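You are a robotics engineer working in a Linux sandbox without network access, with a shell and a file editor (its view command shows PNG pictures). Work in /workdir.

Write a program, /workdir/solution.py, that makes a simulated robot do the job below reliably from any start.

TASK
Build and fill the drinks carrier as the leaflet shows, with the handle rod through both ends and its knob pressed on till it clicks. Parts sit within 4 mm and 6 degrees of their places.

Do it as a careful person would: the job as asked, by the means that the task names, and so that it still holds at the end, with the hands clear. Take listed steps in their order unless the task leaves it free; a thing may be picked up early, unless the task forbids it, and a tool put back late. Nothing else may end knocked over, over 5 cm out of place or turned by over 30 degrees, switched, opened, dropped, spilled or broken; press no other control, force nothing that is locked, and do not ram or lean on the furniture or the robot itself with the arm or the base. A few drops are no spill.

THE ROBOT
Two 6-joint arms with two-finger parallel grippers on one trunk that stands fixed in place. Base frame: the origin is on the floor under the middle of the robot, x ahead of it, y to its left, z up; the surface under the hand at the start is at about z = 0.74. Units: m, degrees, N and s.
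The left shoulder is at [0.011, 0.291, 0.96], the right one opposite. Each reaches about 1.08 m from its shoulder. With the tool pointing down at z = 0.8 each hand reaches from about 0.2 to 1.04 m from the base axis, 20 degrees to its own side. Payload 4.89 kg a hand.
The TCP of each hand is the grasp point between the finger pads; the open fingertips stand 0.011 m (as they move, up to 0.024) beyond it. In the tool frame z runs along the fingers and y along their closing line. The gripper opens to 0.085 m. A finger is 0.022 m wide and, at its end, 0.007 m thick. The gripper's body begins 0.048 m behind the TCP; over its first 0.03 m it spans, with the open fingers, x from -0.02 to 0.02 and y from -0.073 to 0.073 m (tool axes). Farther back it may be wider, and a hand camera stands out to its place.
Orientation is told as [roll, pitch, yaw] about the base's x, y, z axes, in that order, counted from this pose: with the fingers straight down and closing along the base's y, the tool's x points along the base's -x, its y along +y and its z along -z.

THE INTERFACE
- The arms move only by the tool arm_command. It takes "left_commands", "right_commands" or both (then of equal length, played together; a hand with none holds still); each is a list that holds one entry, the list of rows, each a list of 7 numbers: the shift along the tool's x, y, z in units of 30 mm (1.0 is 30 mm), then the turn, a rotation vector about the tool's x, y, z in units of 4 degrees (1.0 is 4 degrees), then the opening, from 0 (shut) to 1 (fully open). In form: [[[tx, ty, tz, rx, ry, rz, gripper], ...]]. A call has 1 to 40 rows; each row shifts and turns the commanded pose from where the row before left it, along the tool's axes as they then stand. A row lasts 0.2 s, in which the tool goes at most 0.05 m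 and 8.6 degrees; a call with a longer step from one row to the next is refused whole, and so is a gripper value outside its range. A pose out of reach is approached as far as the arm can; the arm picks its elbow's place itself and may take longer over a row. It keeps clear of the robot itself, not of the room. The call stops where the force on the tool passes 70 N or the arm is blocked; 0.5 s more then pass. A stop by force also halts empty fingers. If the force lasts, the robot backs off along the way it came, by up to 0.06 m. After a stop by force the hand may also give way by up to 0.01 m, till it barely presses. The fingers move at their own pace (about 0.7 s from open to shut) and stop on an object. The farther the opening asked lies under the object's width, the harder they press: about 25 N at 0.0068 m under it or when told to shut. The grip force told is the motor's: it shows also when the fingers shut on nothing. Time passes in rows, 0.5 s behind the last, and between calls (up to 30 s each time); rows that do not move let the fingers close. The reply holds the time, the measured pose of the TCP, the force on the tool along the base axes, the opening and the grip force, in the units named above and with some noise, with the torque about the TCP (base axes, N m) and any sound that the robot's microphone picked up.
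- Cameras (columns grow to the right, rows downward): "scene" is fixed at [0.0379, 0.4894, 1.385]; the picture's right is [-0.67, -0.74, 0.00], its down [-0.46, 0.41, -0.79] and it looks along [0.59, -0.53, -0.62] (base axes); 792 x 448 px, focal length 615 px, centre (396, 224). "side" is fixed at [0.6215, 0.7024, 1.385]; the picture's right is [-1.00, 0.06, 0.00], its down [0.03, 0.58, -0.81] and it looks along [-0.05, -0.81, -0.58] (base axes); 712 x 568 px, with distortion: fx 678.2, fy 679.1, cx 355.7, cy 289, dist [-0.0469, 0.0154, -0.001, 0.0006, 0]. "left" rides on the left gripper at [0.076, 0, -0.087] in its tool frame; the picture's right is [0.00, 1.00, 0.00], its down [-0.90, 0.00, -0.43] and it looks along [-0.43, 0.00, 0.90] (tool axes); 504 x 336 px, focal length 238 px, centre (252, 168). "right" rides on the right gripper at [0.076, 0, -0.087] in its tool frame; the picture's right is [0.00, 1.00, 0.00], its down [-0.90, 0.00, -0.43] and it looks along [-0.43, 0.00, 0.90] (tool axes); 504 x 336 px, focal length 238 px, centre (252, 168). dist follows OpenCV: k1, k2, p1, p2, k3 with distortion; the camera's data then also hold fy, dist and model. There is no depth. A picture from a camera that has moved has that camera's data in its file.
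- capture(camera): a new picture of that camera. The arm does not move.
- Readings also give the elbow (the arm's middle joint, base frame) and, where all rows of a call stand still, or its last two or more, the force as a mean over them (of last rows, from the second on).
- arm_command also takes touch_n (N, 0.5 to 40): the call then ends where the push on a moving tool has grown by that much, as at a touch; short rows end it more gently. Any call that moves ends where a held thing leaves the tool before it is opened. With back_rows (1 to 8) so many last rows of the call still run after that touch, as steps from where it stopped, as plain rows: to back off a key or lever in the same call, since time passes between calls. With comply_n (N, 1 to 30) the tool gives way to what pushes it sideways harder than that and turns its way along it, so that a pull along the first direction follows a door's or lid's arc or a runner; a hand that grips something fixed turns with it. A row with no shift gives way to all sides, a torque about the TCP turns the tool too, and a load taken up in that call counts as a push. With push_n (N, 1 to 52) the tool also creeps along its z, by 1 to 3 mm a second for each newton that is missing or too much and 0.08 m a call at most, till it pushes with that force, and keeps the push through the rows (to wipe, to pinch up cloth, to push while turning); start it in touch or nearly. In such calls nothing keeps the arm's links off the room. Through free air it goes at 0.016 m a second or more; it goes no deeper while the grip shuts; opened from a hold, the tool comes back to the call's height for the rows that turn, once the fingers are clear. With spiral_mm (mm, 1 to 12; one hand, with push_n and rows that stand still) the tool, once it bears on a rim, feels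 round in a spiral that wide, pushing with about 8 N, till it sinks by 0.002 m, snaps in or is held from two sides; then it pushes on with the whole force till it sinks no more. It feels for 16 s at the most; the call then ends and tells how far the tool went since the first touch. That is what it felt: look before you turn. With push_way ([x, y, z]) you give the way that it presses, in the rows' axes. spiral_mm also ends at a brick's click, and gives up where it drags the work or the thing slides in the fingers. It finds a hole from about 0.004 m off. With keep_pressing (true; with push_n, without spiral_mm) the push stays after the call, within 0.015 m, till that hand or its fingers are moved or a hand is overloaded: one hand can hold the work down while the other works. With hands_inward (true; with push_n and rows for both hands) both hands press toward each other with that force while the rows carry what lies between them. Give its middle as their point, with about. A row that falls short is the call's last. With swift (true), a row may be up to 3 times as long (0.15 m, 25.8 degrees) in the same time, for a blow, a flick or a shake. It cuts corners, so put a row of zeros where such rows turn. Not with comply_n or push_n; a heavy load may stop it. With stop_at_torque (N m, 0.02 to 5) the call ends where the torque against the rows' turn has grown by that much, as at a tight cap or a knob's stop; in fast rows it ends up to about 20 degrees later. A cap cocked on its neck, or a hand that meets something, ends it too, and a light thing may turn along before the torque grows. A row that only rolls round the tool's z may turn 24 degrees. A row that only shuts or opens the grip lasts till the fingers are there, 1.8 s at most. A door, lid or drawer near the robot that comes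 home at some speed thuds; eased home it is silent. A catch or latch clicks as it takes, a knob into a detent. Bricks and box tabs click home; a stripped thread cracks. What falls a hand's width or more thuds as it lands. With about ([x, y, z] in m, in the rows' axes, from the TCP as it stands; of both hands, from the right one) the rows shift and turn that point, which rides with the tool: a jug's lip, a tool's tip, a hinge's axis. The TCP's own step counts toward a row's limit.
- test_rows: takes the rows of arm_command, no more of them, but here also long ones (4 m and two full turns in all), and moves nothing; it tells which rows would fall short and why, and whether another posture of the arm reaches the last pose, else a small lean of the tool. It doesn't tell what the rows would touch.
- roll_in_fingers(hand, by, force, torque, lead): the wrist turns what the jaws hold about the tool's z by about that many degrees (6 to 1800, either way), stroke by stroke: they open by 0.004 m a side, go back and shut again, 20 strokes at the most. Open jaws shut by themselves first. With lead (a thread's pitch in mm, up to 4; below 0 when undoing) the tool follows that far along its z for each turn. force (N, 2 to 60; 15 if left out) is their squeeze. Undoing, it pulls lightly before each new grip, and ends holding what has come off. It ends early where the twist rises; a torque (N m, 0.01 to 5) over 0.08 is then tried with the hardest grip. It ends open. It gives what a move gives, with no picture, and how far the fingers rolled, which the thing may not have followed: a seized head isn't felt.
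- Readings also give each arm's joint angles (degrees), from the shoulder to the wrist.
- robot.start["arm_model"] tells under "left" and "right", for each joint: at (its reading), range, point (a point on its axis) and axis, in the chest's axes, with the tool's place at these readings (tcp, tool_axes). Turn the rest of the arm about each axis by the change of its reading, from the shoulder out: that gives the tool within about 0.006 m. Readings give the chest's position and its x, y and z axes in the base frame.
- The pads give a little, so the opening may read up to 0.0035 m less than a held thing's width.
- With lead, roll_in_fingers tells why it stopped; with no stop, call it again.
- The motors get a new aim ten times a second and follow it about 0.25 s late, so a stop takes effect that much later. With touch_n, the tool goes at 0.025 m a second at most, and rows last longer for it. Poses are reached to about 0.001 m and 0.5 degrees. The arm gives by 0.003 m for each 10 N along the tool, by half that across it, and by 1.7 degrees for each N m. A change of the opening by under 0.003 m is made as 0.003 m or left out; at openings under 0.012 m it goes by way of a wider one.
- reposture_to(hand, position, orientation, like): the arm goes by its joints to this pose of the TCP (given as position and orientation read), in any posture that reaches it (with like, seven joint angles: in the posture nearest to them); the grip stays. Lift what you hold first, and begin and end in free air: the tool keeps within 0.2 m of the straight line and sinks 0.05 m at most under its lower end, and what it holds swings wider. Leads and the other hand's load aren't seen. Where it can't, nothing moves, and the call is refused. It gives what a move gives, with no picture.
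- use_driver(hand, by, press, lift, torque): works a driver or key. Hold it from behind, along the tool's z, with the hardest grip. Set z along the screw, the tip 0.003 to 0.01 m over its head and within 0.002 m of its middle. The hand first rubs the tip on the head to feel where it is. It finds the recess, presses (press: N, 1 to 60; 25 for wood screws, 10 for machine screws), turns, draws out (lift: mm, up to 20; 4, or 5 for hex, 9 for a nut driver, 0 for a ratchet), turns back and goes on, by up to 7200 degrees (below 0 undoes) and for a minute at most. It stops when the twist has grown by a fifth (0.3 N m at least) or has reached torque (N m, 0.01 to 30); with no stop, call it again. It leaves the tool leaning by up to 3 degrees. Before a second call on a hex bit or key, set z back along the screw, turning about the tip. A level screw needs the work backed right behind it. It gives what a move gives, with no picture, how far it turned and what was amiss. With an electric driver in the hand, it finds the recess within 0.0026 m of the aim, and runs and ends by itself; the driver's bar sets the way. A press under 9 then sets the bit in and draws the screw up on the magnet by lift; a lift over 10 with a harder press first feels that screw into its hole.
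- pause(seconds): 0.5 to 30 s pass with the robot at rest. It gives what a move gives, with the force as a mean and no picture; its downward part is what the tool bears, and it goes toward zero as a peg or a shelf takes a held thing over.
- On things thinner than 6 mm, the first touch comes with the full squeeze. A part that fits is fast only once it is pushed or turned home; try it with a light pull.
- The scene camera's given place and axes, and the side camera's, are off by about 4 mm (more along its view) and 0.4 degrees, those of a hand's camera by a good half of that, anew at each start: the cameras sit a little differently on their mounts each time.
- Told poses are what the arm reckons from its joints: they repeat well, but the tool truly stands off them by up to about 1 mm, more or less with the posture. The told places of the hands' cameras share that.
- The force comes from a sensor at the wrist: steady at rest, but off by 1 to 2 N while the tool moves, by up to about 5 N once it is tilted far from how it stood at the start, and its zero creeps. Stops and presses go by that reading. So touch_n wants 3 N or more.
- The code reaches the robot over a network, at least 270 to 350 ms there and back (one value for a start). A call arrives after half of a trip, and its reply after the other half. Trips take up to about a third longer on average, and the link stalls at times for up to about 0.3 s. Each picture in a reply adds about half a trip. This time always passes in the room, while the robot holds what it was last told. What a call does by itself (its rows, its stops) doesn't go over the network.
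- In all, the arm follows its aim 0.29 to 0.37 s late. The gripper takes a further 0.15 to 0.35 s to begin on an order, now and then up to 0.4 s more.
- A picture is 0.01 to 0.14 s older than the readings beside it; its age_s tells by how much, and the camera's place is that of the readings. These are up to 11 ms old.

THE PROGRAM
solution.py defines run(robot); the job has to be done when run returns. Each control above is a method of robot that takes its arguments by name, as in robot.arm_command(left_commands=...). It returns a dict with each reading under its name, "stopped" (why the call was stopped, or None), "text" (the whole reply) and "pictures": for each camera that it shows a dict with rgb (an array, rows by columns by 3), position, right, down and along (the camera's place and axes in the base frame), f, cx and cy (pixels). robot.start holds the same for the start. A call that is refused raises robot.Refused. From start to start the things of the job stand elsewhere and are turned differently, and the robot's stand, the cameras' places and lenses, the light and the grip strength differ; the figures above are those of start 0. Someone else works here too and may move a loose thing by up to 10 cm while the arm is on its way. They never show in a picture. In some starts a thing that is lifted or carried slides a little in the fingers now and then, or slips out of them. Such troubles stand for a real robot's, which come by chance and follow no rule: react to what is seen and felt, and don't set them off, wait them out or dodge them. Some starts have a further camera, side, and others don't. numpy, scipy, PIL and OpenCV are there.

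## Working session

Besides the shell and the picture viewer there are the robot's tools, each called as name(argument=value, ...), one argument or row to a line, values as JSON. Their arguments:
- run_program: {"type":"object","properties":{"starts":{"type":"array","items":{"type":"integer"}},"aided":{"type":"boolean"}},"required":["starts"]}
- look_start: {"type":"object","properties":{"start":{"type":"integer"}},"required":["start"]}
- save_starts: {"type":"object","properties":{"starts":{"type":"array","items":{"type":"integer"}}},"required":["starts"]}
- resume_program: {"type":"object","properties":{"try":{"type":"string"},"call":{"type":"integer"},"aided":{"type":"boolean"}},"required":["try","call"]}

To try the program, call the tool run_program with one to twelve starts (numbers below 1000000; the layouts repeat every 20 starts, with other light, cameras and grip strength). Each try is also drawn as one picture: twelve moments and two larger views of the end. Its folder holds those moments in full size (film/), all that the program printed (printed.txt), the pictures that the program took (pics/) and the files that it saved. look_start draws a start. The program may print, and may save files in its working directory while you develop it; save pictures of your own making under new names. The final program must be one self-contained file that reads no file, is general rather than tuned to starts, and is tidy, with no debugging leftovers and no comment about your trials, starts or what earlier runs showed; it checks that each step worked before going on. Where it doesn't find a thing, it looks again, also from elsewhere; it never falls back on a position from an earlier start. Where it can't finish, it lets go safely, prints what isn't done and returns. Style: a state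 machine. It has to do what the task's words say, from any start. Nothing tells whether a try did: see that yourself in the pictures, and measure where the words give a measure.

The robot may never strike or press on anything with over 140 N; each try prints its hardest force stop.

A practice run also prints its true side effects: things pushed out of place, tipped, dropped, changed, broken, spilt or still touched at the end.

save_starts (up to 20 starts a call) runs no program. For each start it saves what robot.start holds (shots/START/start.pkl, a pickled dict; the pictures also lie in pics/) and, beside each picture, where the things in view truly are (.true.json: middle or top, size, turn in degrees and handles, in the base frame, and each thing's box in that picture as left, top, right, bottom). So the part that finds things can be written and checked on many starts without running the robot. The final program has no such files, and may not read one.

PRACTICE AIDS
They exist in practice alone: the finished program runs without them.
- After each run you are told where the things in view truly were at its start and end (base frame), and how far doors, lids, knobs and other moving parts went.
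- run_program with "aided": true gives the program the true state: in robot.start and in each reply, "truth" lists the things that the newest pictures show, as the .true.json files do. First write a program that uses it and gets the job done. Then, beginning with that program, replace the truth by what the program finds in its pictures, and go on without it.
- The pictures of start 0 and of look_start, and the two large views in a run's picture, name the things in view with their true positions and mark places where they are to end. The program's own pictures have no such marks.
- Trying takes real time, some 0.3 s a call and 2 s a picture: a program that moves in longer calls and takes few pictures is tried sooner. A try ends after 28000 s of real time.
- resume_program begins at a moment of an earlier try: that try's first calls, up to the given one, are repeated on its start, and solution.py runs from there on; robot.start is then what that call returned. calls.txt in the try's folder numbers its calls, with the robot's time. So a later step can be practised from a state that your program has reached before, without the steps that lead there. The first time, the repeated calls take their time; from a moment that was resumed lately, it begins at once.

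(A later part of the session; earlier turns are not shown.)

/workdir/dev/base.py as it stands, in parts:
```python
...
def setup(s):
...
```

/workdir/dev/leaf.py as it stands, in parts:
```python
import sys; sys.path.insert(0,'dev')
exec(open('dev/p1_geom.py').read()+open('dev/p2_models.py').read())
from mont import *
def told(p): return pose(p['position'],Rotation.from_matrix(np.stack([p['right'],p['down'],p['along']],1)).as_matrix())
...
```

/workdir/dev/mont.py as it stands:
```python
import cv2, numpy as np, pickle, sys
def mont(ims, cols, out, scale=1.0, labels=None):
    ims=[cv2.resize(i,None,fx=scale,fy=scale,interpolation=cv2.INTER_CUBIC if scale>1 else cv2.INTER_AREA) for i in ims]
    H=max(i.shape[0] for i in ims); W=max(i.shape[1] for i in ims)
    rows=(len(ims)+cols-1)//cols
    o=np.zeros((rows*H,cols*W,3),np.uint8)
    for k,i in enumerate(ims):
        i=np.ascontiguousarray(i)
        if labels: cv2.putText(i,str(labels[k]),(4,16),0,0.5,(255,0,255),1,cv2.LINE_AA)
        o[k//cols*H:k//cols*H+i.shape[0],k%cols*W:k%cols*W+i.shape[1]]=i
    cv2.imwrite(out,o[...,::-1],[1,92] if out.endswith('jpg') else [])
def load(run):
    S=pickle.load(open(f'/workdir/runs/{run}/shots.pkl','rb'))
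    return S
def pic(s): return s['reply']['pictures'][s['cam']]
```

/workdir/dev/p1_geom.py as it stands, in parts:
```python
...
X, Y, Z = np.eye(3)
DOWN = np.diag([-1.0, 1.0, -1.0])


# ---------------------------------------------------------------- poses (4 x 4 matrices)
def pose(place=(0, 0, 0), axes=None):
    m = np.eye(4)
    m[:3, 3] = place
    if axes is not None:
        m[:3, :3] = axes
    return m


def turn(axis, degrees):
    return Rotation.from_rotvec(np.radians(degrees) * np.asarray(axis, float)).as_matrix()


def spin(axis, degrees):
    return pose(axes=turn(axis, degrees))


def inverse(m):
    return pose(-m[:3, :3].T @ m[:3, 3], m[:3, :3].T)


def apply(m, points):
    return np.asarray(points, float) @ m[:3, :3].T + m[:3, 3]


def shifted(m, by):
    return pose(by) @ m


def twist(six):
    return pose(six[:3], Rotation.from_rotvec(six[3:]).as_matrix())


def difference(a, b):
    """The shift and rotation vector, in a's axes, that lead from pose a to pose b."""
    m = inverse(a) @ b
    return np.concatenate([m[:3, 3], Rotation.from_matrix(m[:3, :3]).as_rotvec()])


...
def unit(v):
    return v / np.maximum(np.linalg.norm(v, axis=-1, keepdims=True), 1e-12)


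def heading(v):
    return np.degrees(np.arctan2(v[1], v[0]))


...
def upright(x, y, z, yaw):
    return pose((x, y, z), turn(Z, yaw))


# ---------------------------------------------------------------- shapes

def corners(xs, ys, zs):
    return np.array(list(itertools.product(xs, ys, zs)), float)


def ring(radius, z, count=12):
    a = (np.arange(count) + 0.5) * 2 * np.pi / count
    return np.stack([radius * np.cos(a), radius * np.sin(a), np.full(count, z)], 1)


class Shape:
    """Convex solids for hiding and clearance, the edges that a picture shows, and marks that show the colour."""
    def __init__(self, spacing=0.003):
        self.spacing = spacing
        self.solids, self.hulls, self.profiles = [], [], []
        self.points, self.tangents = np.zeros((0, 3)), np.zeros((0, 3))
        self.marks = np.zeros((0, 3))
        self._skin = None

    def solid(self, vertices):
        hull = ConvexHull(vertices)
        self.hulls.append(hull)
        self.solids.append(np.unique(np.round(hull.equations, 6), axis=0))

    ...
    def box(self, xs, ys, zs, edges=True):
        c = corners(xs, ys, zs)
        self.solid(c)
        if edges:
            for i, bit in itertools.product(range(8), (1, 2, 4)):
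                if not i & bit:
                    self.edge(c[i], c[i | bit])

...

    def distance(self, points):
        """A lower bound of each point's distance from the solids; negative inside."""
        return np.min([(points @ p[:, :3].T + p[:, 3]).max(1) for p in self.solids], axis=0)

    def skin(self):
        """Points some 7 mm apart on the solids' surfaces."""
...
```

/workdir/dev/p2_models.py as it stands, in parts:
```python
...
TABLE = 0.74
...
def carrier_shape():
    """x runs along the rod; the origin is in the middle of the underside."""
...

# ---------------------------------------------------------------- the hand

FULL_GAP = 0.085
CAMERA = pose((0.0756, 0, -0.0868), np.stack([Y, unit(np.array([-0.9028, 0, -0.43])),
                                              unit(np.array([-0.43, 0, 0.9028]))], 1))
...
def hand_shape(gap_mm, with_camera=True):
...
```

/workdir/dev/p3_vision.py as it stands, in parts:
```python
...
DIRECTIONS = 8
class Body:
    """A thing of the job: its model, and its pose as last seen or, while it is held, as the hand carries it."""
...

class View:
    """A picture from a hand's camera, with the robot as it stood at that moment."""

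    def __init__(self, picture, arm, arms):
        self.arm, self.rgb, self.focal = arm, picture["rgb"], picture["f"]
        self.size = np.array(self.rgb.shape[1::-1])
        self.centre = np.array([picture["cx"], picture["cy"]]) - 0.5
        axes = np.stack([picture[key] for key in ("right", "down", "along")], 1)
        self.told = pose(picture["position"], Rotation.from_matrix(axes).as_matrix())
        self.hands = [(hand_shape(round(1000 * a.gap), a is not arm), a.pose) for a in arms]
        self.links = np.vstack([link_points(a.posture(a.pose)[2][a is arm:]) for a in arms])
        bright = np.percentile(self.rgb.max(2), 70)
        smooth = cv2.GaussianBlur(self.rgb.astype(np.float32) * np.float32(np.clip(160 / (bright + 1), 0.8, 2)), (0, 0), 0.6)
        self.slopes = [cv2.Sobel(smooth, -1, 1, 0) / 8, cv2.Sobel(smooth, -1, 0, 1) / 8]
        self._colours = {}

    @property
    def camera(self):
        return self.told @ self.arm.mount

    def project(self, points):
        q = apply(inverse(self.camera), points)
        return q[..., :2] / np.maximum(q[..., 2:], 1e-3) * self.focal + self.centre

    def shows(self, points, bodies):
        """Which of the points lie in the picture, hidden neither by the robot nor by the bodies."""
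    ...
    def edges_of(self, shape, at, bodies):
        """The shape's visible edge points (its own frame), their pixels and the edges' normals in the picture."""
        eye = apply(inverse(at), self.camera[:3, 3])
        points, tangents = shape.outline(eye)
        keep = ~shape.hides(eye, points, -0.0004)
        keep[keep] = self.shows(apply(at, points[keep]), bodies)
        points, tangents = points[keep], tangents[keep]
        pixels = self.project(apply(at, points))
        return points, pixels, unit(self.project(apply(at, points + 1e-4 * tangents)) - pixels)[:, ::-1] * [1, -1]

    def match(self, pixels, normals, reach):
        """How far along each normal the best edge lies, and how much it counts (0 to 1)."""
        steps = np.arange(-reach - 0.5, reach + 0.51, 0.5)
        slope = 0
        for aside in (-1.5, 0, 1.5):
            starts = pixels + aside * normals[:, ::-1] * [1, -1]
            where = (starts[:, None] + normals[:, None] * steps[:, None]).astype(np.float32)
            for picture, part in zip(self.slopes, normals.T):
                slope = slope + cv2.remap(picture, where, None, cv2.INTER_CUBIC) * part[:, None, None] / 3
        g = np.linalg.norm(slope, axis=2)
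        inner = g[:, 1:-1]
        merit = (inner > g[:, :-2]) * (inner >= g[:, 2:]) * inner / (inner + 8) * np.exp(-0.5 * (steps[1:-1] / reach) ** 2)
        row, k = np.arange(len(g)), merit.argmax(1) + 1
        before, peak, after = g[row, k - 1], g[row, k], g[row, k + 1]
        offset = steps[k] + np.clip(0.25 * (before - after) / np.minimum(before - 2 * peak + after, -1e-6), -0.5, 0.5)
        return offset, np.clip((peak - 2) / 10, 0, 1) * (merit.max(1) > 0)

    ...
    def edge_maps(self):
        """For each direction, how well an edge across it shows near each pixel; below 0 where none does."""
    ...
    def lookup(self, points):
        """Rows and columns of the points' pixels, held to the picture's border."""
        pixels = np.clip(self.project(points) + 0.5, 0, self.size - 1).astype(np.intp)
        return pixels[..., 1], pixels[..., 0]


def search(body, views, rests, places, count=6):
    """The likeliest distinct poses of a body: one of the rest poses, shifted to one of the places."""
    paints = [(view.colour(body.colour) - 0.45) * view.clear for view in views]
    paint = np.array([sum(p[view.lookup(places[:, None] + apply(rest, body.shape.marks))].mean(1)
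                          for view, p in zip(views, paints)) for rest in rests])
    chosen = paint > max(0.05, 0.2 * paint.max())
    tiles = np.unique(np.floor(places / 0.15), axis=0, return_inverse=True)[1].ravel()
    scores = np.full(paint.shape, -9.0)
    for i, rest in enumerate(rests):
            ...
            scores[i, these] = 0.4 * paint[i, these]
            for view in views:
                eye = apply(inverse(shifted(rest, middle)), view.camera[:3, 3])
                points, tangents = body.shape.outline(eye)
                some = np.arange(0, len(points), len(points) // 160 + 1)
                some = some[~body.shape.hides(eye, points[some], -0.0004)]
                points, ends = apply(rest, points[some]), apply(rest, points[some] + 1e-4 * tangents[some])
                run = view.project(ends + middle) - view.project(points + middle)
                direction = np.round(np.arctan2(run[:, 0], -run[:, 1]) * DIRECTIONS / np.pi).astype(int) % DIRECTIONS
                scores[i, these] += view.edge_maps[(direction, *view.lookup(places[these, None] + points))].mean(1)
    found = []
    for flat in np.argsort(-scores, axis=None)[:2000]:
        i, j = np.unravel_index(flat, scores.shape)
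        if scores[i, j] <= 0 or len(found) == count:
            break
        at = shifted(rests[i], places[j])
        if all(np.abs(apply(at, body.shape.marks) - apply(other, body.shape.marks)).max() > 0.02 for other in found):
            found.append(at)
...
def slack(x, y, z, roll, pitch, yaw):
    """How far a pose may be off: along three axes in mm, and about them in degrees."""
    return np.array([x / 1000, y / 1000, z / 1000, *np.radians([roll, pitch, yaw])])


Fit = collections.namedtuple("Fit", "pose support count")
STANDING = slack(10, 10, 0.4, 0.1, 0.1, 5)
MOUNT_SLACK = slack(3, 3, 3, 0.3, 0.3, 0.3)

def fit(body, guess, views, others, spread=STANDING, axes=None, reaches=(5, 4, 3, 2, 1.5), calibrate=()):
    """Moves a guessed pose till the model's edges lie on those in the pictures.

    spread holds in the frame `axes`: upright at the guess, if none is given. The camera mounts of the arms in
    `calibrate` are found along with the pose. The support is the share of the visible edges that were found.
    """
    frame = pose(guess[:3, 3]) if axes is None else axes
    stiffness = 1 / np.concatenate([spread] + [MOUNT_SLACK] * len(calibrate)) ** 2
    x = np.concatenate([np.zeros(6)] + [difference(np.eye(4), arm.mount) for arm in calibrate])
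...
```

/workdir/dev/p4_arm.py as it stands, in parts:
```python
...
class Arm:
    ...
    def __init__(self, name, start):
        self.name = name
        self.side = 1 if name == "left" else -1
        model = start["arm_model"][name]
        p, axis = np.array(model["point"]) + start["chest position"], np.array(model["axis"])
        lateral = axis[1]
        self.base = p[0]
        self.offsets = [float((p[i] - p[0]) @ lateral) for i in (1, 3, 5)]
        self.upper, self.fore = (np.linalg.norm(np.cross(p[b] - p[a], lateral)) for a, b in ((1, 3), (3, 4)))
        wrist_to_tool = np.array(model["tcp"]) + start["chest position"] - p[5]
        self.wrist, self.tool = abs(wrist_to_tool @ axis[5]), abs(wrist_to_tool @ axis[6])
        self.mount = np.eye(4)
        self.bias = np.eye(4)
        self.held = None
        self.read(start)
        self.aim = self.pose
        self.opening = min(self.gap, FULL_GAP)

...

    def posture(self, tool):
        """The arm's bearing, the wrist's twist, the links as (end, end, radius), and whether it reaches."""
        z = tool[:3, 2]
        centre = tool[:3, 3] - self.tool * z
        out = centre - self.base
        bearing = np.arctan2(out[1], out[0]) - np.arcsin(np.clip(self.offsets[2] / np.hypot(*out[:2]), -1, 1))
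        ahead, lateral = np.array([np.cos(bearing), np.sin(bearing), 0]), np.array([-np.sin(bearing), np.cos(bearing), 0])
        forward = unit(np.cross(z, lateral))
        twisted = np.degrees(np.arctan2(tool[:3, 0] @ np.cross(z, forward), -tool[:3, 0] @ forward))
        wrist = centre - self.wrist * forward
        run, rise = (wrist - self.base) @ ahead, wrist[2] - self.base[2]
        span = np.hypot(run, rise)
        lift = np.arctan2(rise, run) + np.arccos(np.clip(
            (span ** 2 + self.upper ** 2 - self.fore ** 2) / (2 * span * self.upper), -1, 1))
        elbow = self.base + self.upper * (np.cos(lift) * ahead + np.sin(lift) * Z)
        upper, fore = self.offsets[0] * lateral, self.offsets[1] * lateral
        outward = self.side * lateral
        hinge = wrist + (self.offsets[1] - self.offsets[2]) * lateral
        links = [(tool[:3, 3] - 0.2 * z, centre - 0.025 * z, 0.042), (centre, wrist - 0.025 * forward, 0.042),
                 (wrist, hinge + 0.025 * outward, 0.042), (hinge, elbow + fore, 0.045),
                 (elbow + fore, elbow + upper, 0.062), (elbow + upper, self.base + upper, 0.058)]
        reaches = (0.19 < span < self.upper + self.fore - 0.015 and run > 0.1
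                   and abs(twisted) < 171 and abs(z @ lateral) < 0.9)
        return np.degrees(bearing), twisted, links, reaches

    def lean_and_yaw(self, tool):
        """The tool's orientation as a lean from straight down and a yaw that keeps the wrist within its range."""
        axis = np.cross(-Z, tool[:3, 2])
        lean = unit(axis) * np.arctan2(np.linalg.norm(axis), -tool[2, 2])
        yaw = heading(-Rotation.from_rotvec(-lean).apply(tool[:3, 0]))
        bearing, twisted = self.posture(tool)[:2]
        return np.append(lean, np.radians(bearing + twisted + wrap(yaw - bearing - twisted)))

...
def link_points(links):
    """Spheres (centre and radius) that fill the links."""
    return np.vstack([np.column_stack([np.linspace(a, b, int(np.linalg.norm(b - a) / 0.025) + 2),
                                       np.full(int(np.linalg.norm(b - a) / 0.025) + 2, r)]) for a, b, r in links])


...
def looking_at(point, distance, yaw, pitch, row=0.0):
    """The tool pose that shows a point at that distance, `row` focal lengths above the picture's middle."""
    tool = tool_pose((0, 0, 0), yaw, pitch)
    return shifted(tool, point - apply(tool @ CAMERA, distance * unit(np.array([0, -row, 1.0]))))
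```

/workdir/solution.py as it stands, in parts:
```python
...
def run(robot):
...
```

```bash
cd /workdir/dev; cat > t_cal.py <<'E'
from base import *
R=[]
for s in range(20):
    arms,V,T=setup(s); t=T['drinks carrier'][0]
    b=Body('c',carrier_shape()); g=upright(t['centre'][0]+.003,t['centre'][1]-.003,TABLE,t['yaw']+.7)
    row=[]; txt=''
    for h in('left','right'):
        a=arms[h]; vs=[v for v in V if v.arm is a]
        f=fit(b,g,vs,[],calibrate=[a],reaches=(7,5,4,3,2,1.5),spread=slack(10,10,5,.1,.1,5))
        e=(f.pose[:3,3]-[*t['centre'][:2],TABLE])*1000
        D=np.mean([v.told[:3,3]-(v.hands[h=='right'][1]@CAMERA)[:3,3] for v in vs],0)*1000
        m=difference(np.eye(4),a.mount)
        row.append([*e,heading(f.pose[:3,0]),*D]); txt+=f' {h[0]} e{e.round(1)} D{D.round(1)} {f.support:.2f} m{(m[:3]*1000).round(1)}'
    R.append(row); print(s,txt,'dyaw',round(row[0][3]-row[1][3],2))
R=np.array(R)
for k in range(3):
    e=R[:,:,k].ravel(); D=R[:,:,4+k].ravel(); print('abs',k,np.polyfit(D,e,1),e.std(),(e-D).std())
    e=R[:,0,k]-R[:,1,k]; D=R[:,0,4+k]-R[:,1,4+k]; print('rel',k,np.polyfit(D,e,1),e.std(),(e-D).std())
E
python t_cal.py
```

```text
0  l e[ 0.1 -0.7 -0.7] D[ 0.6 -0.1  0.6] 0.87 m[-1.9 -0.1  2.4] r e[ 1.4 -0.1  6.7] D[-0.   0.5 -0.5] 0.62 m[-0.8  0.6 -7.2] dyaw 0.22
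1  l e[0.2 0.5 0.1] D[0.4 0.4 0.4] 0.83 m[-1.4 -0.7  1.2] r e[-0.3  0.5 -1.1] D[-0.4  0.1 -0.2] 0.79 m[-1.2 -1.  -1.2] dyaw -0.09
2  l e[-0.6 -0.8  0.3] D[ 0.4 -0.6  0.5] 0.81 m[-1.  -1.5  0.2] r e[-0.  -0.9 -0.8] D[ 0.1  0.2 -0.4] 0.83 m[-0.9  2.  -0.7] dyaw 0.18
3  l e[-1.5 -0.9 -0.3] D[-0.6 -0.3  0.4] 0.80 m[ 0.9 -2.3 -3.2] r e[-0.3 -0.7 -0.9] D[ 0.4 -0.3 -0.3] 0.83 m[-0.4 -0.7  4.9] dyaw 0.12
4  l e[ 0.  -0.7 -0.4] D[-0.2 -0.5  0.4] 0.79 m[-4.  -1.1  2.3] r e[ 0.6  0.5 -0.8] D[ 0.4  0.1 -0.3] 0.86 m[2.2 1.9 4.1] dyaw -0.05
5  l e[0.4 0.6 0.5] D[0.8 0.6 0.6] 0.85 m[-2.2 -1.1  0.4] r e[-1.1  0.2 11.5] D[-0.6  0.1 -0.4] 0.69 m[ 1.  -0.4 -8. ] dyaw -0.1
6  l e[-1.1  1.  -0.4] D[-0.6  0.6  0.5] 0.82 m[-0.3  1.2  3.4] r e[-0.1 -0.6 -0.8] D[-0.2 -0.5 -0.4] 0.85 m[-1.2  0.6  2.5] dyaw 0.02
7  l e[-0.5 -0.6 -0.2] D[-0.7 -0.3  0.5] 0.84 m[ 0.1 -0.1  2.3] r e[ 0.3  0.3 -0.9] D[ 0.3 -0.2 -0.4] 0.80 m[-0.3 -2.6  0. ] dyaw -0.08
8  l e[ 0.4  0.2 -0.1] D[-0.5 -0.1  0.5] 0.85 m[0.4 2.6 3.2] r e[-0.1  0.  -0.3] D[ 0.2 -0.3 -0.3] 0.84 m[-0.2 -0.1 -2.3] dyaw 0.03
9  l e[-0.6  0.2  0.1] D[-0.3  0.9  0.5] 0.85 m[2.2 1.5 4. ] r e[ 0.3 -0.2 -1. ] D[-0.2 -0.5 -0.5] 0.84 m[ 1.1 -2.2 -1.4] dyaw -0.06
10  l e[-0.5 -1.  -0.4] D[ 0.  -0.8  0.5] 0.82 m[ 0.9 -0.3  3.4] r e[ 0.3 -0.1 -1.1] D[ 0.4  0.1 -0.4] 0.83 m[1.3 1.5 3.1] dyaw 0.16
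11  l e[ 0.6 -0.3  0.2] D[0.6 0.7 0.6] 0.78 m[-1.3  1.9 -0.9] r e[-0.5 -0.2 -1. ] D[-0.6  0.1 -0.5] 0.80 m[-0.   0.  -1.1] dyaw -0.02
12  l e[-0.3  0.4 -0.4] D[-0.3 -0.4  0.4] 0.80 m[-1.3 -0.1 -1.3] r e[-0.   0.6 -0.8] D[ 0.5  0.1 -0.3] 0.81 m[0.5 0.1 0.8] dyaw 0.02
13  l e[1.1 0.2 0.3] D[0.3 0.6 0.4] 0.87 m[-0.2 -1.1 -3.3] r e[ 0.3 -0.1 -0.5] D[-0.2  0.1 -0.2] 0.87 m[ 0.9  0.  -0.4] dyaw -0.22
14  l e[-1.1 -1.   0.2] D[-0.6 -0.5  0.5] 0.85 m[3.6 0.  0. ] r e[ 0.4 -0.5 -0.5] D[ 0.8 -0.2 -0.5] 0.84 m[-0.1  0.   1.9] dyaw 0.11
15  l e[-0.1  0.7  0.1] D[-0.6  0.5  0.4] 0.85 m[ 0.6 -1.3 -5.2] r e[ 0.4 -0.5 -1.3] D[ 0.  -0.5 -0.4] 0.81 m[-2.4 -1.3  4.4] dyaw -0.08
16  l e[ 0.3  1.1 -0.3] D[0.1 0.5 0.5] 0.80 m[-1.1  0.8  0.3] r e[-0.1 -0.1 -1.4] D[-0.3 -0.2 -0.2] 0.76 m[ 0.9 -0.8 -5.3] dyaw 0.02
17  l e[ 1.1 -0.2 -0.1] D[ 1.  -0.2  0.5] 0.86 m[-1.2 -1.4  4.1] r e[ 0.4  0.6 -1.2] D[-0.3  0.4 -0.5] 0.82 m[ 0.  -0.3  0.1] dyaw -0.03
18  l e[ 0.5 -0.4 -0.2] D[ 0.5 -0.8  0.3] 0.84 m[ 2.1  0.2 -6.5] r e[ 0.6  0.9 -0.7] D[ 0.3  0.4 -0.4] 0.84 m[-0.1 -0.   4.2] dyaw -0.07
19  l e[-0.3  0.1  0.4] D[-0.  -0.7  0.6] 0.85 m[-1.3 -2.7  2. ] r e[ 0.1  0.4 -0.7] D[ 0.5  0.1 -0.3] 0.84 m[ 0.  -2.7  0.4] dyaw 0.22
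abs 0 [ 0.797 -0.018] 0.6131184373985185 0.5028486322332824
rel 0 [ 0.734 -0.199] 0.8241702838712726 0.6163390795487215
abs 1 [ 0.823 -0.027] 0.5767469477342776 0.45650467515114673
rel 1 [ 0.861 -0.077] 0.7751143261970458 0.46239858976451964
abs 2 [-0.441  0.052] 2.1956453366078263 2.2749087867691062
rel 2 [-8.634  7.161] 3.0762360606859365 3.137916893543056
```

```bash
cd /workdir/dev; cat > t_cal.py <<'E'
from base import *
R=[]
for s in range(int(sys.argv[1]),20,2):
    arms,V,T=setup(s); t=T['drinks carrier'][0]
    b=Body('c',carrier_shape()); g=upright(t['centre'][0]+.003,t['centre'][1]-.003,TABLE,t['yaw']+.7)
    txt=''
    for mode in (0,1):
      row=[]
      for h in('left','right'):
        a=arms[h]; vs=[v for v in V if v.arm is a]; a.mount=np.eye(4)
        if mode:
            for v in vs: v.told=v.hands[h=='right'][1]@CAMERA
        f=fit(b,g,vs,[],calibrate=[a],reaches=(7,5,4,3,2))
        f=fit(b,f.pose,vs,[],calibrate=[a],reaches=(2,1.5),spread=slack(10,10,1,.1,.1,5))
        e=(f.pose[:3,3]-[*t['centre'][:2],TABLE])*1000
        m=difference(np.eye(4),a.mount)
        row.append(e); txt+=f' {h[0]} {f.support:.3f} m{(m[:3]*1000).round(1)}'
      txt+=f' rel{(row[0]-row[1]).round(1)} |'
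    print(s,txt)
E
python t_cal.py 0 > ../tmp/o1.txt & python t_cal.py 1; wait; cat ../tmp/o1.txt
```

```text
1  l 0.827 m[-1.4 -0.7  1.2] r 0.795 m[-1.3 -1.  -1.2] rel[ 0.5 -0.1  1.2] | l 0.822 m[-1.5 -0.8  1.8] r 0.788 m[-0.8 -1.8 -0.8] rel[-0.4 -0.4  0.7] |
3  l 0.795 m[ 0.9 -2.2 -3.2] r 0.833 m[-0.4 -0.7  4.9] rel[-1.2 -0.2  0.5] | l 0.793 m[ 0.8 -1.8 -3.6] r 0.829 m[-0.6 -0.9  4.9] rel[-0.5 -0.   0.4] |
5  l 0.850 m[-2.2 -1.   0.5] r 0.831 m[ 0.9 -2.4  4.3] rel[1.7 0.2 1.6] | l 0.845 m[-1.8 -1.1  0.4] r 0.826 m[ 0.9 -1.9  4.3] rel[ 0.4 -0.   0.6] |
7  l 0.837 m[ 0.1 -0.1  2.3] r 0.796 m[-0.3 -2.6  0. ] rel[-0.8 -0.9  0.7] | l 0.837 m[0.3 0.4 1.8] r 0.789 m[-0.4 -2.2  0.2] rel[ 0.5 -0.9  0.3] |
9  l 0.849 m[2.2 1.6 4. ] r 0.838 m[ 1.  -2.2 -1.5] rel[-0.9  0.4  1.1] | l 0.845 m[1.9 1.7 3.7] r 0.837 m[ 0.5 -2.3 -1.5] rel[-0.9 -0.6  0.6] |
11  l 0.782 m[-1.4  1.9 -0.9] r 0.800 m[-0.  -0.  -1.1] rel[ 1.  -0.   1.2] | l 0.782 m[-1.7  1.2 -0.7] r 0.799 m[-0.  -0.5 -0.4] rel[ 0.1 -0.7  0.5] |
13  l 0.874 m[-0.2 -1.1 -3.3] r 0.867 m[ 0.9  0.  -0.4] rel[0.8 0.3 0.8] | l 0.868 m[-0.5 -1.1 -3.1] r 0.859 m[ 1.3 -0.3 -0.8] rel[-0.  -0.2 -0.2] |
15  l 0.852 m[ 0.6 -1.4 -5.2] r 0.812 m[-2.4 -1.3  4.4] rel[-0.5  1.2  1.4] | l 0.845 m[ 0.7 -1.  -5. ] r 0.788 m[-2.9 -1.2  3.5] rel[ 0.3  0.4 -0.5] |
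17  l 0.864 m[-1.2 -1.4  4.1] r 0.822 m[ 0.  -0.3  0.1] rel[ 0.7 -0.8  1.1] | l 0.862 m[-1.2 -1.6  3.9] r 0.817 m[-0.3  0.3 -0.5] rel[-0.3  0.  -0.5] |
19  l 0.848 m[-1.3 -2.7  2. ] r 0.838 m[ 0.  -2.6  0.4] rel[-0.4 -0.3  1.2] | l 0.827 m[-1.9 -3.2  2.3] r 0.828 m[ 0.4 -3.   0.6] rel[0.3 0.9 0.4] |
0  l 0.866 m[-1.9 -0.   2.4] r 0.685 m[-3.1  0.6  1.1] rel[ 0.1 -0.6  0.5] | l 0.848 m[-2.1  0.2  2.3] r 0.826 m[-3.8  0.1  1.2] rel[-0.7  0.1 -0.3] |
2  l 0.810 m[-1.  -1.5  0.2] r 0.833 m[-0.8  2.  -0.7] rel[-0.6  0.2  1. ] | l 0.810 m[-0.5 -0.8  0.4] r 0.820 m[-0.8  1.9 -0.3] rel[-1.2  0.8  0.5] |
4  l 0.789 m[-4.  -1.2  2.3] r 0.863 m[2.3 1.8 4.1] rel[-0.6 -1.2  0.4] | l 0.454 m[-2.6 -0.2  0.7] r 0.861 m[2.4 1.8 4.1] rel[ 2.3 -1.8  1.2] |
6  l 0.815 m[-0.3  1.2  3.4] r 0.846 m[-1.2  0.6  2.5] rel[-1.   1.6  0.4] | l 0.809 m[-0.2  1.9  3.3] r 0.844 m[-1.3  1.1  2. ] rel[-0.6  0.8 -0.8] |
8  l 0.850 m[0.4 2.5 3.2] r 0.844 m[-0.2 -0.1 -2.3] rel[0.5 0.2 0.2] | l 0.843 m[0.7 2.4 3. ] r 0.835 m[-0.2 -0.  -2.1] rel[ 1.4 -0.3 -0.3] |
10  l 0.820 m[ 0.9 -0.3  3.4] r 0.829 m[1.3 1.5 3.1] rel[-0.8 -1.   0.7] | l 0.822 m[0.6 0.4 3.1] r 0.818 m[1.7 2.  2.7] rel[-0.4  0.2 -0.4] |
12  l 0.799 m[-1.3 -0.1 -1.3] r 0.807 m[0.5 0.1 0.7] rel[-0.3 -0.3  0.4] | l 0.797 m[-1.1 -0.4 -2. ] r 0.787 m[ 0.7 -0.5  0.8] rel[0.4 0.6 0.4] |
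14  l 0.845 m[3.6 0.1 0. ] r 0.838 m[-0.1  0.   1.9] rel[-1.5 -0.5  0.7] | l 0.841 m[ 3.7 -0.7 -0.2] r 0.834 m[-0.1  0.6  1.9] rel[ 0.  -0.5 -0.3] |
16  l 0.797 m[-1.1  0.8  0.3] r 0.759 m[ 0.9 -0.8 -5.3] rel[0.4 1.2 1.1] | l 0.793 m[-1.   0.4  0.4] r 0.757 m[ 0.9 -0.7 -6. ] rel[ 0.1  0.5 -0.6] |
18  l 0.837 m[ 2.1  0.2 -6.5] r 0.837 m[-0.1 -0.   4.2] rel[-0.2 -1.4  0.5] | l 0.828 m[ 2.4  0.3 -4.8] r 0.834 m[-0.4 -0.4  4. ] rel[-0.2 -0.5 -2. ] |
```

View /workdir/runs/006_start15/film.png

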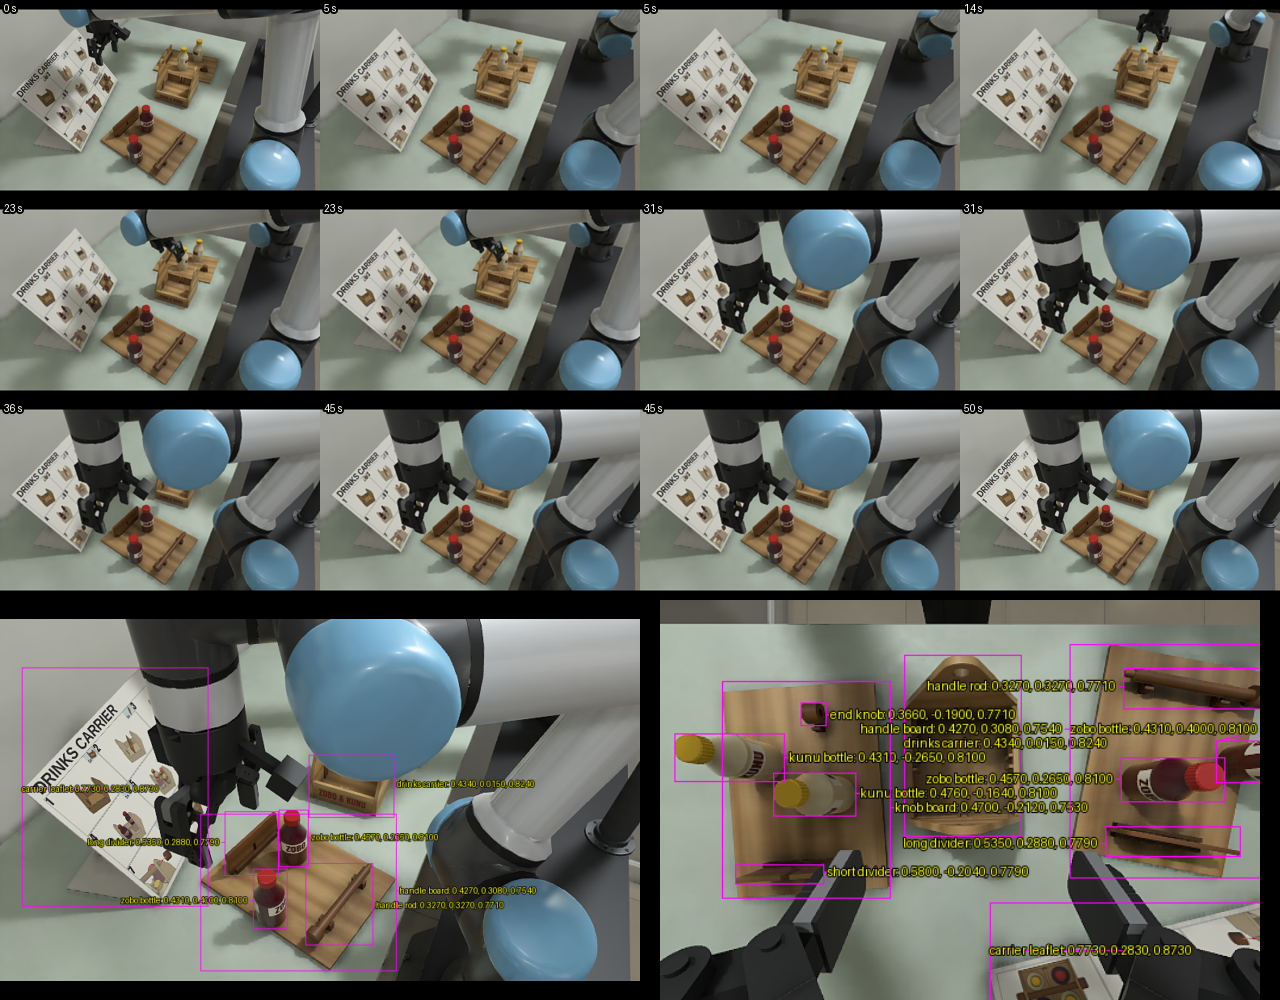

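```bash
cd /workdir; cut -c1-220 runs/005_start0/calls.txt | sed -n 7,18p; cd dev; python - <<'E'
from base import *
for s,idx in ((0,(4,5,6,7)),(4,(8,9,10,11))):
    arms,V,T=setup(s); C=np.array(T['drinks carrier'][0]['centre'])
    for i,(yaw,pitch,dist) in zip(idx,((-110,20,.26),(-20,-8,.27),(70,20,.26),(0,25,.34))):
        a=V[i].arm; want=looking_at(C,dist,yaw*a.side,pitch,.15); got=V[i].hands[a.name=='right'][1]
        print(s,i,a.posture(want)[:2],a.posture(got)[:2],want[:3,3],got[:3,3],np.degrees(a.lean_and_yaw(want)),np.degrees(a.lean_and_yaw(got)))
print(a.wrist,a.tool,a.offsets,a.upper,a.fore,len(hand_shape(20).skin()))
E
```

```text
7 9.4 s arm_command
8 14.2 s arm_command
9 14.5 s capture
10 18.9 s arm_command
11 19.2 s capture
12 23.5 s arm_command
13 23.9 s capture
14 27.4 s arm_command
15 27.7 s capture
16 32.3 s arm_command
17 37.0 s arm_command
18 37.4 s capture
0 4 (np.float64(-42.21960281479123), np.float64(-66.50504448780688)) (np.float64(-42.18349236229395), np.float64(-66.62994043682481)) [ 0.576 -0.126  0.976] [ 0.576 -0.126  0.976] [  18.794   -6.84     0.    -110.   ] [  18.723   -6.743    0.    -110.082]
0 5 (np.float64(-33.21239761528658), np.float64(13.088262666820405)) (np.float64(-33.11448289876841), np.float64(12.9929361952379)) [ 0.57  -0.065  0.993] [ 0.57  -0.065  0.993] [ -2.736  -7.518   0.    -20.   ] [ -2.89   -7.355   0.    -20.014]
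0 6 (np.float64(-20.77609956434137), np.float64(90.82590121431653)) (np.float64(-20.869002127683864), np.float64(90.7114820708701)) [ 0.614 -0.022  0.976] [ 0.614 -0.023  0.976] [-18.794   6.84    0.     70.   ] [-18.676   6.871   0.     69.8  ]
0 7 (np.float64(-25.712230813330248), np.float64(23.57716798883545)) (np.float64(-25.2686094727792), np.float64(31.279871945291212)) [ 0.675 -0.074  1.05 ] [ 0.667 -0.068  1.041] [ 0. 25. -0.  0.] [-2.323 22.598  0.     8.019]
4 8 (np.float64(44.50956561266966), np.float64(64.11787963109775)) (np.float64(44.46385519998674), np.float64(64.254354646895)) [0.55  0.144 0.976] [0.55  0.144 0.976] [-18.794  -6.84    0.    110.   ] [-18.723  -6.743   0.    110.082]
4 9 (np.float64(35.80972585349846), np.float64(-15.663453000532877)) (np.float64(35.898118653608336), np.float64(-15.852472899426099)) [0.544 0.083 0.993] [0.544 0.083 0.993] [ 2.736 -7.518  0.    20.   ] [ 2.534 -7.591  0.    19.886]
4 10 (np.float64(23.056323430049254), np.float64(-93.25206311024161)) (np.float64(23.05138875918535), np.float64(-93.31691131991779)) [0.588 0.04  0.976] [0.589 0.04  0.976] [ 18.794   6.84   -0.    -70.   ] [ 18.771   6.904  -0.    -70.082]
4 11 (np.float64(27.584330997465308), np.float64(-25.337120379363846)) (np.float64(27.358520960319574), np.float64(-30.16047875229052)) [0.649 0.092 1.05 ] [0.644 0.088 1.045] [ 0. 25. -0.  0.] [ 1.38  23.569 -0.    -4.954]
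0.10001199000000002 0.24213096 [0.137994, 0.006986029999999965, 0.13398973] 0.4250195548199169 0.3920621900301278 2545
```

```bash
cd /workdir/dev; python - <<'E'
from base import *
R=[]
for s in range(20):
    arms,V,T=setup(s); C=np.array(T['drinks carrier'][0]['centre'])
    for i in range(12):
        a=V[i].arm; got=V[i].hands[a.name=='right'][1]
        L=a.posture(got)[2]; cam=(got@CAMERA)[:3,3]
        def seg(p,A,B): t=np.clip((p-A)@(B-A)/((B-A)@(B-A)),0,1); return np.linalg.norm(p-A-t*(B-A))
        z=got[:3,2]; lat=unit(np.cross(Z,L[3][1]-L[3][0])); fore=unit(L[3][1]-L[3][0])
        R.append((seg(cam,*L[3][:2]),seg(cam,*L[2][:2]),np.degrees(np.arccos(unit(z-lat*(z@lat))@fore)),s,i))
R=np.array(R); print(R[np.argsort(R[:,0])][:10]); print(R[np.argsort(R[:,2])][:14])
E
```

```text
[[  0.143   0.142 102.047  15.      4.   ]
 [  0.143   0.142 103.494   2.      8.   ]
 [  0.143   0.143  90.791  17.      8.   ]
 [  0.143   0.142  99.655  15.      8.   ]
 [  0.144   0.142  91.815  18.      4.   ]
 [  0.144   0.143  99.35   16.      4.   ]
 [  0.144   0.143  97.775   7.      8.   ]
 [  0.144   0.143  91.588  13.      8.   ]
 [  0.144   0.143  89.841  19.      4.   ]
 [  0.144   0.142  87.17   14.      8.   ]]
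[[ 0.224  0.161 44.552 13.    11.   ]
 [ 0.234  0.164 46.385  4.    11.   ]
 [ 0.234  0.163 46.582 11.    11.   ]
 [ 0.236  0.164 47.801  0.     7.   ]
 [ 0.197  0.157 51.515  0.     0.   ]
 [ 0.197  0.157 51.587 17.     0.   ]
 [ 0.197  0.157 51.639  6.     0.   ]
 [ 0.197  0.157 51.643 19.     0.   ]
 [ 0.197  0.157 51.653  8.     0.   ]
 [ 0.198  0.157 51.718  2.     1.   ]
 [ 0.197  0.157 51.745 10.     1.   ]
 [ 0.198  0.157 51.765  1.     1.   ]
 [ 0.197  0.157 51.766 12.     1.   ]
 [ 0.198  0.157 51.775 14.     0.   ]]
```

```bash
cd /workdir/dev; python - <<'E'
s=open('p1_geom.py').read()
s=s.replace('''    return pose((x, y, z), turn(Z, yaw))
''','''    return pose((x, y, z), turn(Z, yaw))


def lying(x, y, z, yaw):
    """A pose whose z axis is level and heads for yaw."""
    return upright(x, y, z, yaw) @ spin(Y, 90)
''')
s=s.replace('''        self._skin = None
''','')
a=s.index('    def distance(self, points):')
s=s[:a]+'''    def clearance(self, points, radii=0.0):
        """A lower bound, up to FAR, of the distance from the solids to the nearest of these spheres."""
        radii = np.broadcast_to(radii, len(points))
        near = np.maximum(self.bounds[0] - points, points - self.bounds[1]).max(1) - radii < FAR
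        if not near.any():
            return FAR
        points, radii = points[near], radii[near]
        return min(FAR, *(((points @ p[:, :3].T + p[:, 3]).max(1) - radii).min() for p in self.solids))

    @functools.cached_property
    def vertices(self):
        return np.vstack([hull.points[hull.vertices] for hull in self.hulls])

    @functools.cached_property
    def bounds(self):
        return np.array([self.vertices.min(0), self.vertices.max(0)])

    @functools.cached_property
    def skin(self):
        """Points some 7 mm apart on the solids' surfaces."""
        found = [self.vertices]
        for hull in self.hulls:
            for a, b, c in hull.points[hull.simplices]:
                n = int(max(np.linalg.norm(b - a), np.linalg.norm(c - a), np.linalg.norm(c - b)) / 0.007) + 1
                i, j = np.triu_indices(n + 1)
                found.append(a + np.outer(i / n, b - a) + np.outer(1 - j / n, c - a))
        found = np.vstack(found)
        return found[np.unique(np.round(found / 0.006), axis=0, return_index=True)[1]]
'''
s=s.replace('DOWN = np.diag([-1.0, 1.0, -1.0])\n','DOWN = np.diag([-1.0, 1.0, -1.0])\nFAR = 0.06\n')
open('p1_geom.py','w').write(s)

s=open('p2_models.py').read()
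s=s.replace('''# ---------------------------------------------------------------- the hand
''','''def trunk_shape():
    s = Shape()
    s.box((-0.2, 0.2), (-0.56, 0.56), (0.6, 0.8), edges=False)
    for y in (-0.291, 0.291):
        s.solid(np.vstack([ring(0.08, z) for z in (0.8, 1.04)]) + [0.011, y, 0])
    return s


# ---------------------------------------------------------------- the hand
''')
open('p2_models.py','w').write(s)

s=open('p4_arm.py').read()
a=s.index('        self.mount = np.eye(4)'); b=s.index('    def posture')
s=s[:a]+'''        picture = start["pictures"][name]
        self.focal, self.centre = picture["f"], np.array([picture["cx"], picture["cy"]]) - 0.5
        self.size = np.array(picture["rgb"].shape[1::-1])
        self.mount = np.eye(4)
        self.tool_offset, self.camera_offset = np.zeros(3), np.zeros(3)
        self.held = self.grip = None
        self.read(start)
        self.aim = self.pose
        self.opening = min(self.gap, FULL_GAP)

    def read(self, reply):
        get = lambda key: reply[f"{self.name}_{key}"]
        self.reading = pose(get("position"), Rotation.from_euler("xyz", get("orientation"), True).as_matrix() @ DOWN)
        self.gap, self.force = get("finger_gap"), np.array(get("ft_force"))
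        if self.held:
            self.held.pose = self.pose @ self.grip

    @property
    def pose(self):
        return shifted(self.reading, self.tool_offset)

'''+s[b:]
s=s.replace('''        reaches = (0.19 < span < self.upper + self.fore - 0.015 and run > 0.1
                   and abs(twisted) < 171 and abs(z @ lateral) < 0.9)''','''        reaches = (0.19 < span < self.upper + self.fore - 0.015 and run > 0.1 and abs(twisted) < 171
                   and abs(z @ lateral) < 0.9 and np.cross(forward, lateral) @ unit(wrist - elbow) < 0.64)''')
open('p4_arm.py','w').write(s)

s=open('p3_vision.py').read()
a=s.index('class View:'); b=s.index('    @property\n    def camera')
s=s[:a]+'''class Sight:
    """What a hand's camera can see while the tools stand at the given poses."""

    def __init__(self, arm, tools):
        self.arm, self.told = arm, tools[arm] @ CAMERA
        self.hands = [(hand_shape(round(1000 * a.gap), a is not arm), tool) for a, tool in tools.items()]
        self.links = np.vstack([link_points(a.posture(tool)[2][a is arm:]) for a, tool in tools.items()])

'''+s[b:]
s=s.replace('self.focal + self.centre','self.arm.focal + self.arm.centre').replace('self.size','self.arm.size')
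s=s.replace('''    def match(self, pixels''','''    def pulls(self, points, normals):
        """By how many pixels each edge moves along its normal for each metre that its point moves."""
        q = apply(inverse(self.camera), points)
        pull = np.column_stack([normals, -(normals * q[:, :2]).sum(1) / q[:, 2]]) * self.arm.focal / q[:, 2:]
        return pull @ self.camera[:3, :3].T


def leverage(frame, points, pulls):
    """The same for shifts along a frame's axes and turns about them."""
    pulls = pulls @ frame[:3, :3]
    return np.hstack([pulls, np.cross(apply(inverse(frame), points), pulls)])


class View(Sight):
    """A picture from a hand's camera."""

    def __init__(self, picture, arm, arms):
        super().__init__(arm, {a: a.pose for a in arms})
        axes = np.stack([picture[key] for key in ("right", "down", "along")], 1)
        self.told = pose(picture["position"] + arm.camera_offset, Rotation.from_matrix(axes).as_matrix())
        self.tool, self.rgb, self._colours = arm.pose, picture["rgb"], {}
        gain = np.clip(160 / (np.percentile(self.rgb.max(2), 70) + 1), 0.8, 2)
        smooth = cv2.GaussianBlur((self.rgb * gain).astype(np.float32), (0, 0), 0.6)
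        self.slopes = [cv2.Sobel(smooth, -1, 1, 0) / 8, cv2.Sobel(smooth, -1, 0, 1) / 8]

    def slide(self, pixels, normals, reach):
        """The shift in the picture, of up to `reach` pixels, that lays these edges best on those it shows."""
        shifts = corners(range(-reach, reach + 1), range(-reach, reach + 1), (0,))[:, :2]
        at = np.clip(pixels + shifts[:, None] + 0.5, 0, self.arm.size - 1).astype(np.intp)
        scores = self.edge_maps[direction(normals), at[..., 1], at[..., 0]].mean(1)
        return shifts[np.argmax(scores - 0.05 * (shifts ** 2).sum(1) / reach ** 2)]

    def match(self, pixels''')
s=s.replace('''def search(body''','''def direction(normals):
    return np.round(np.arctan2(normals[:, 1], normals[:, 0]) * DIRECTIONS / np.pi).astype(int) % DIRECTIONS


def search(body''')
s=s.replace('''                direction = np.round(np.arctan2(run[:, 0], -run[:, 1]) * DIRECTIONS / np.pi).astype(int) % DIRECTIONS
                scores[i, these] += view.edge_maps[(direction, *view.lookup(places[these, None] + points))].mean(1)''','''                rows, columns = view.lookup(places[these, None] + points)
                scores[i, these] += view.edge_maps[direction(run[:, ::-1] * [1, -1]), rows, columns].mean(1)''')
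s=s.replace('''        """The shape's visible edge points (its own frame), their pixels and the edges' normals in the picture."""''','''        """The visible edge points of a shape at that pose, their pixels and the edges' normals in the picture."""''')
s=s.replace('''        points, tangents = points[keep], tangents[keep]
        pixels = self.project(apply(at, points))
        return points, pixels, unit(self.project(apply(at, points + 1e-4 * tangents)) - pixels)[:, ::-1] * [1, -1]''','''        points, ends = apply(at, points[keep]), apply(at, points[keep] + 1e-4 * tangents[keep])
        pixels = self.project(points)
        return points, pixels, unit(self.project(ends) - pixels)[:, ::-1] * [1, -1]''')
a=s.index('def fit(')
s=s[:a]+'''def fit(body, guess, views, others, spread=STANDING, axes=None, slide=10, calibrate=()):
    """Moves a guessed pose till the model's edges lie on those in the pictures.

    spread holds in the frame `axes`: upright at the guess, if none is given. The camera mounts of the arms in
    `calibrate` are found along with the pose. The support is the share of the visible edges that were found.
    """
    frame = pose(guess[:3, 3]) if axes is None else axes
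    stiffness = 1 / np.concatenate([spread] + [MOUNT_SLACK] * len(calibrate)) ** 2
    x = np.concatenate([np.zeros(6)] + [difference(np.eye(4), arm.mount) for arm in calibrate])
    at = guess
    for reach in (4, 4, 3, 2, 1.5):
        rows, misses, weights, shifts = [], [], [], []
        for view in views:
            points, pixels, normals = view.edges_of(body.shape, at, others)
            if len(points) < 8:
                continue
            shift = view.slide(pixels, normals, slide) if slide else np.zeros(2)
            offset, weight = view.match(pixels + shift, normals, reach)
            pulls = view.pulls(points, normals)
            rows.append(np.hstack([leverage(frame, points, pulls)] +
                                  [leverage(view.camera, points, -pulls) * (arm is view.arm) for arm in calibrate]))
            shifts.append(normals @ shift)
            misses.append(offset + shifts[-1])
            weights.append(weight)
        if not rows:
            return Fit(guess, 0.0, 0)
        rows, misses, weights = np.vstack(rows), np.concatenate(misses), np.concatenate(weights)
        left, slide = misses - np.concatenate(shifts), 0
        for _ in range(6):
            w = weights / (1 + (left / (reach / 4)) ** 2) ** 1.5
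            step = np.linalg.solve(rows.T @ (rows * w[:, None]) + np.diag(stiffness), rows.T @ (w * misses) - stiffness * x)
            left = misses - rows @ step
        x = x + step
        at = frame @ twist(x[:6]) @ inverse(frame) @ guess
        for i, arm in enumerate(calibrate, 1):
            arm.mount = twist(x[6 * i:6 * i + 6])
    return Fit(at, float(np.mean(np.sqrt(weights) * np.exp(-0.5 * (left / 0.8) ** 2))), len(left))
'''
open('p3_vision.py','w').write(s)
E
cat > t_cal.py <<'E'
from base import *
for s in range(int(sys.argv[1]),20,2):
    arms,V,T=setup(s); t=T['drinks carrier'][0]
    b=Body('c',carrier_shape()); txt=''
    for d in ((.005,-.005,1.2),(-.005,-.004,-1.2),(0,.007,0)):
      g=upright(t['centre'][0]+d[0],t['centre'][1]+d[1],TABLE,t['yaw']+d[2])
      for h in('left','right'):
        a=arms[h]; vs=[v for v in V if v.arm is a]; a.mount=np.eye(4)
        f=fit(b,g,vs,[],calibrate=[a],slide=14)
        f=fit(b,f.pose,vs,[],calibrate=[a],slide=0,spread=slack(10,10,1,.1,.1,5))
        txt+=f' {h[0]} {f.support:.3f}'
    print(s,txt)
E
python t_cal.py 0 > ../tmp/o1.txt & python t_cal.py 1; wait; cat ../tmp/o1.txt
```

```text
1  l 0.827 r 0.795 l 0.827 r 0.795 l 0.827 r 0.795
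3  l 0.795 r 0.833 l 0.795 r 0.833 l 0.795 r 0.833
5  l 0.850 r 0.831 l 0.850 r 0.831 l 0.850 r 0.831
7  l 0.837 r 0.796 l 0.837 r 0.796 l 0.837 r 0.796
9  l 0.849 r 0.838 l 0.849 r 0.838 l 0.849 r 0.838
11  l 0.782 r 0.800 l 0.782 r 0.800 l 0.782 r 0.800
13  l 0.874 r 0.867 l 0.874 r 0.867 l 0.874 r 0.867
15  l 0.852 r 0.812 l 0.852 r 0.812 l 0.852 r 0.812
17  l 0.864 r 0.822 l 0.864 r 0.822 l 0.864 r 0.822
19  l 0.848 r 0.838 l 0.848 r 0.838 l 0.848 r 0.838
0  l 0.866 r 0.830 l 0.866 r 0.830 l 0.866 r 0.830
2  l 0.810 r 0.833 l 0.810 r 0.833 l 0.810 r 0.833
4  l 0.789 r 0.863 l 0.789 r 0.863 l 0.789 r 0.863
6  l 0.815 r 0.846 l 0.815 r 0.846 l 0.815 r 0.846
8  l 0.850 r 0.843 l 0.850 r 0.843 l 0.850 r 0.843
10  l 0.821 r 0.829 l 0.821 r 0.829 l 0.821 r 0.829
12  l 0.798 r 0.807 l 0.798 r 0.807 l 0.798 r 0.807
14  l 0.845 r 0.838 l 0.845 r 0.838 l 0.845 r 0.838
16  l 0.797 r 0.759 l 0.797 r 0.759 l 0.797 r 0.759
18  l 0.837 r 0.837 l 0.837 r 0.837 l 0.837 r 0.837
```

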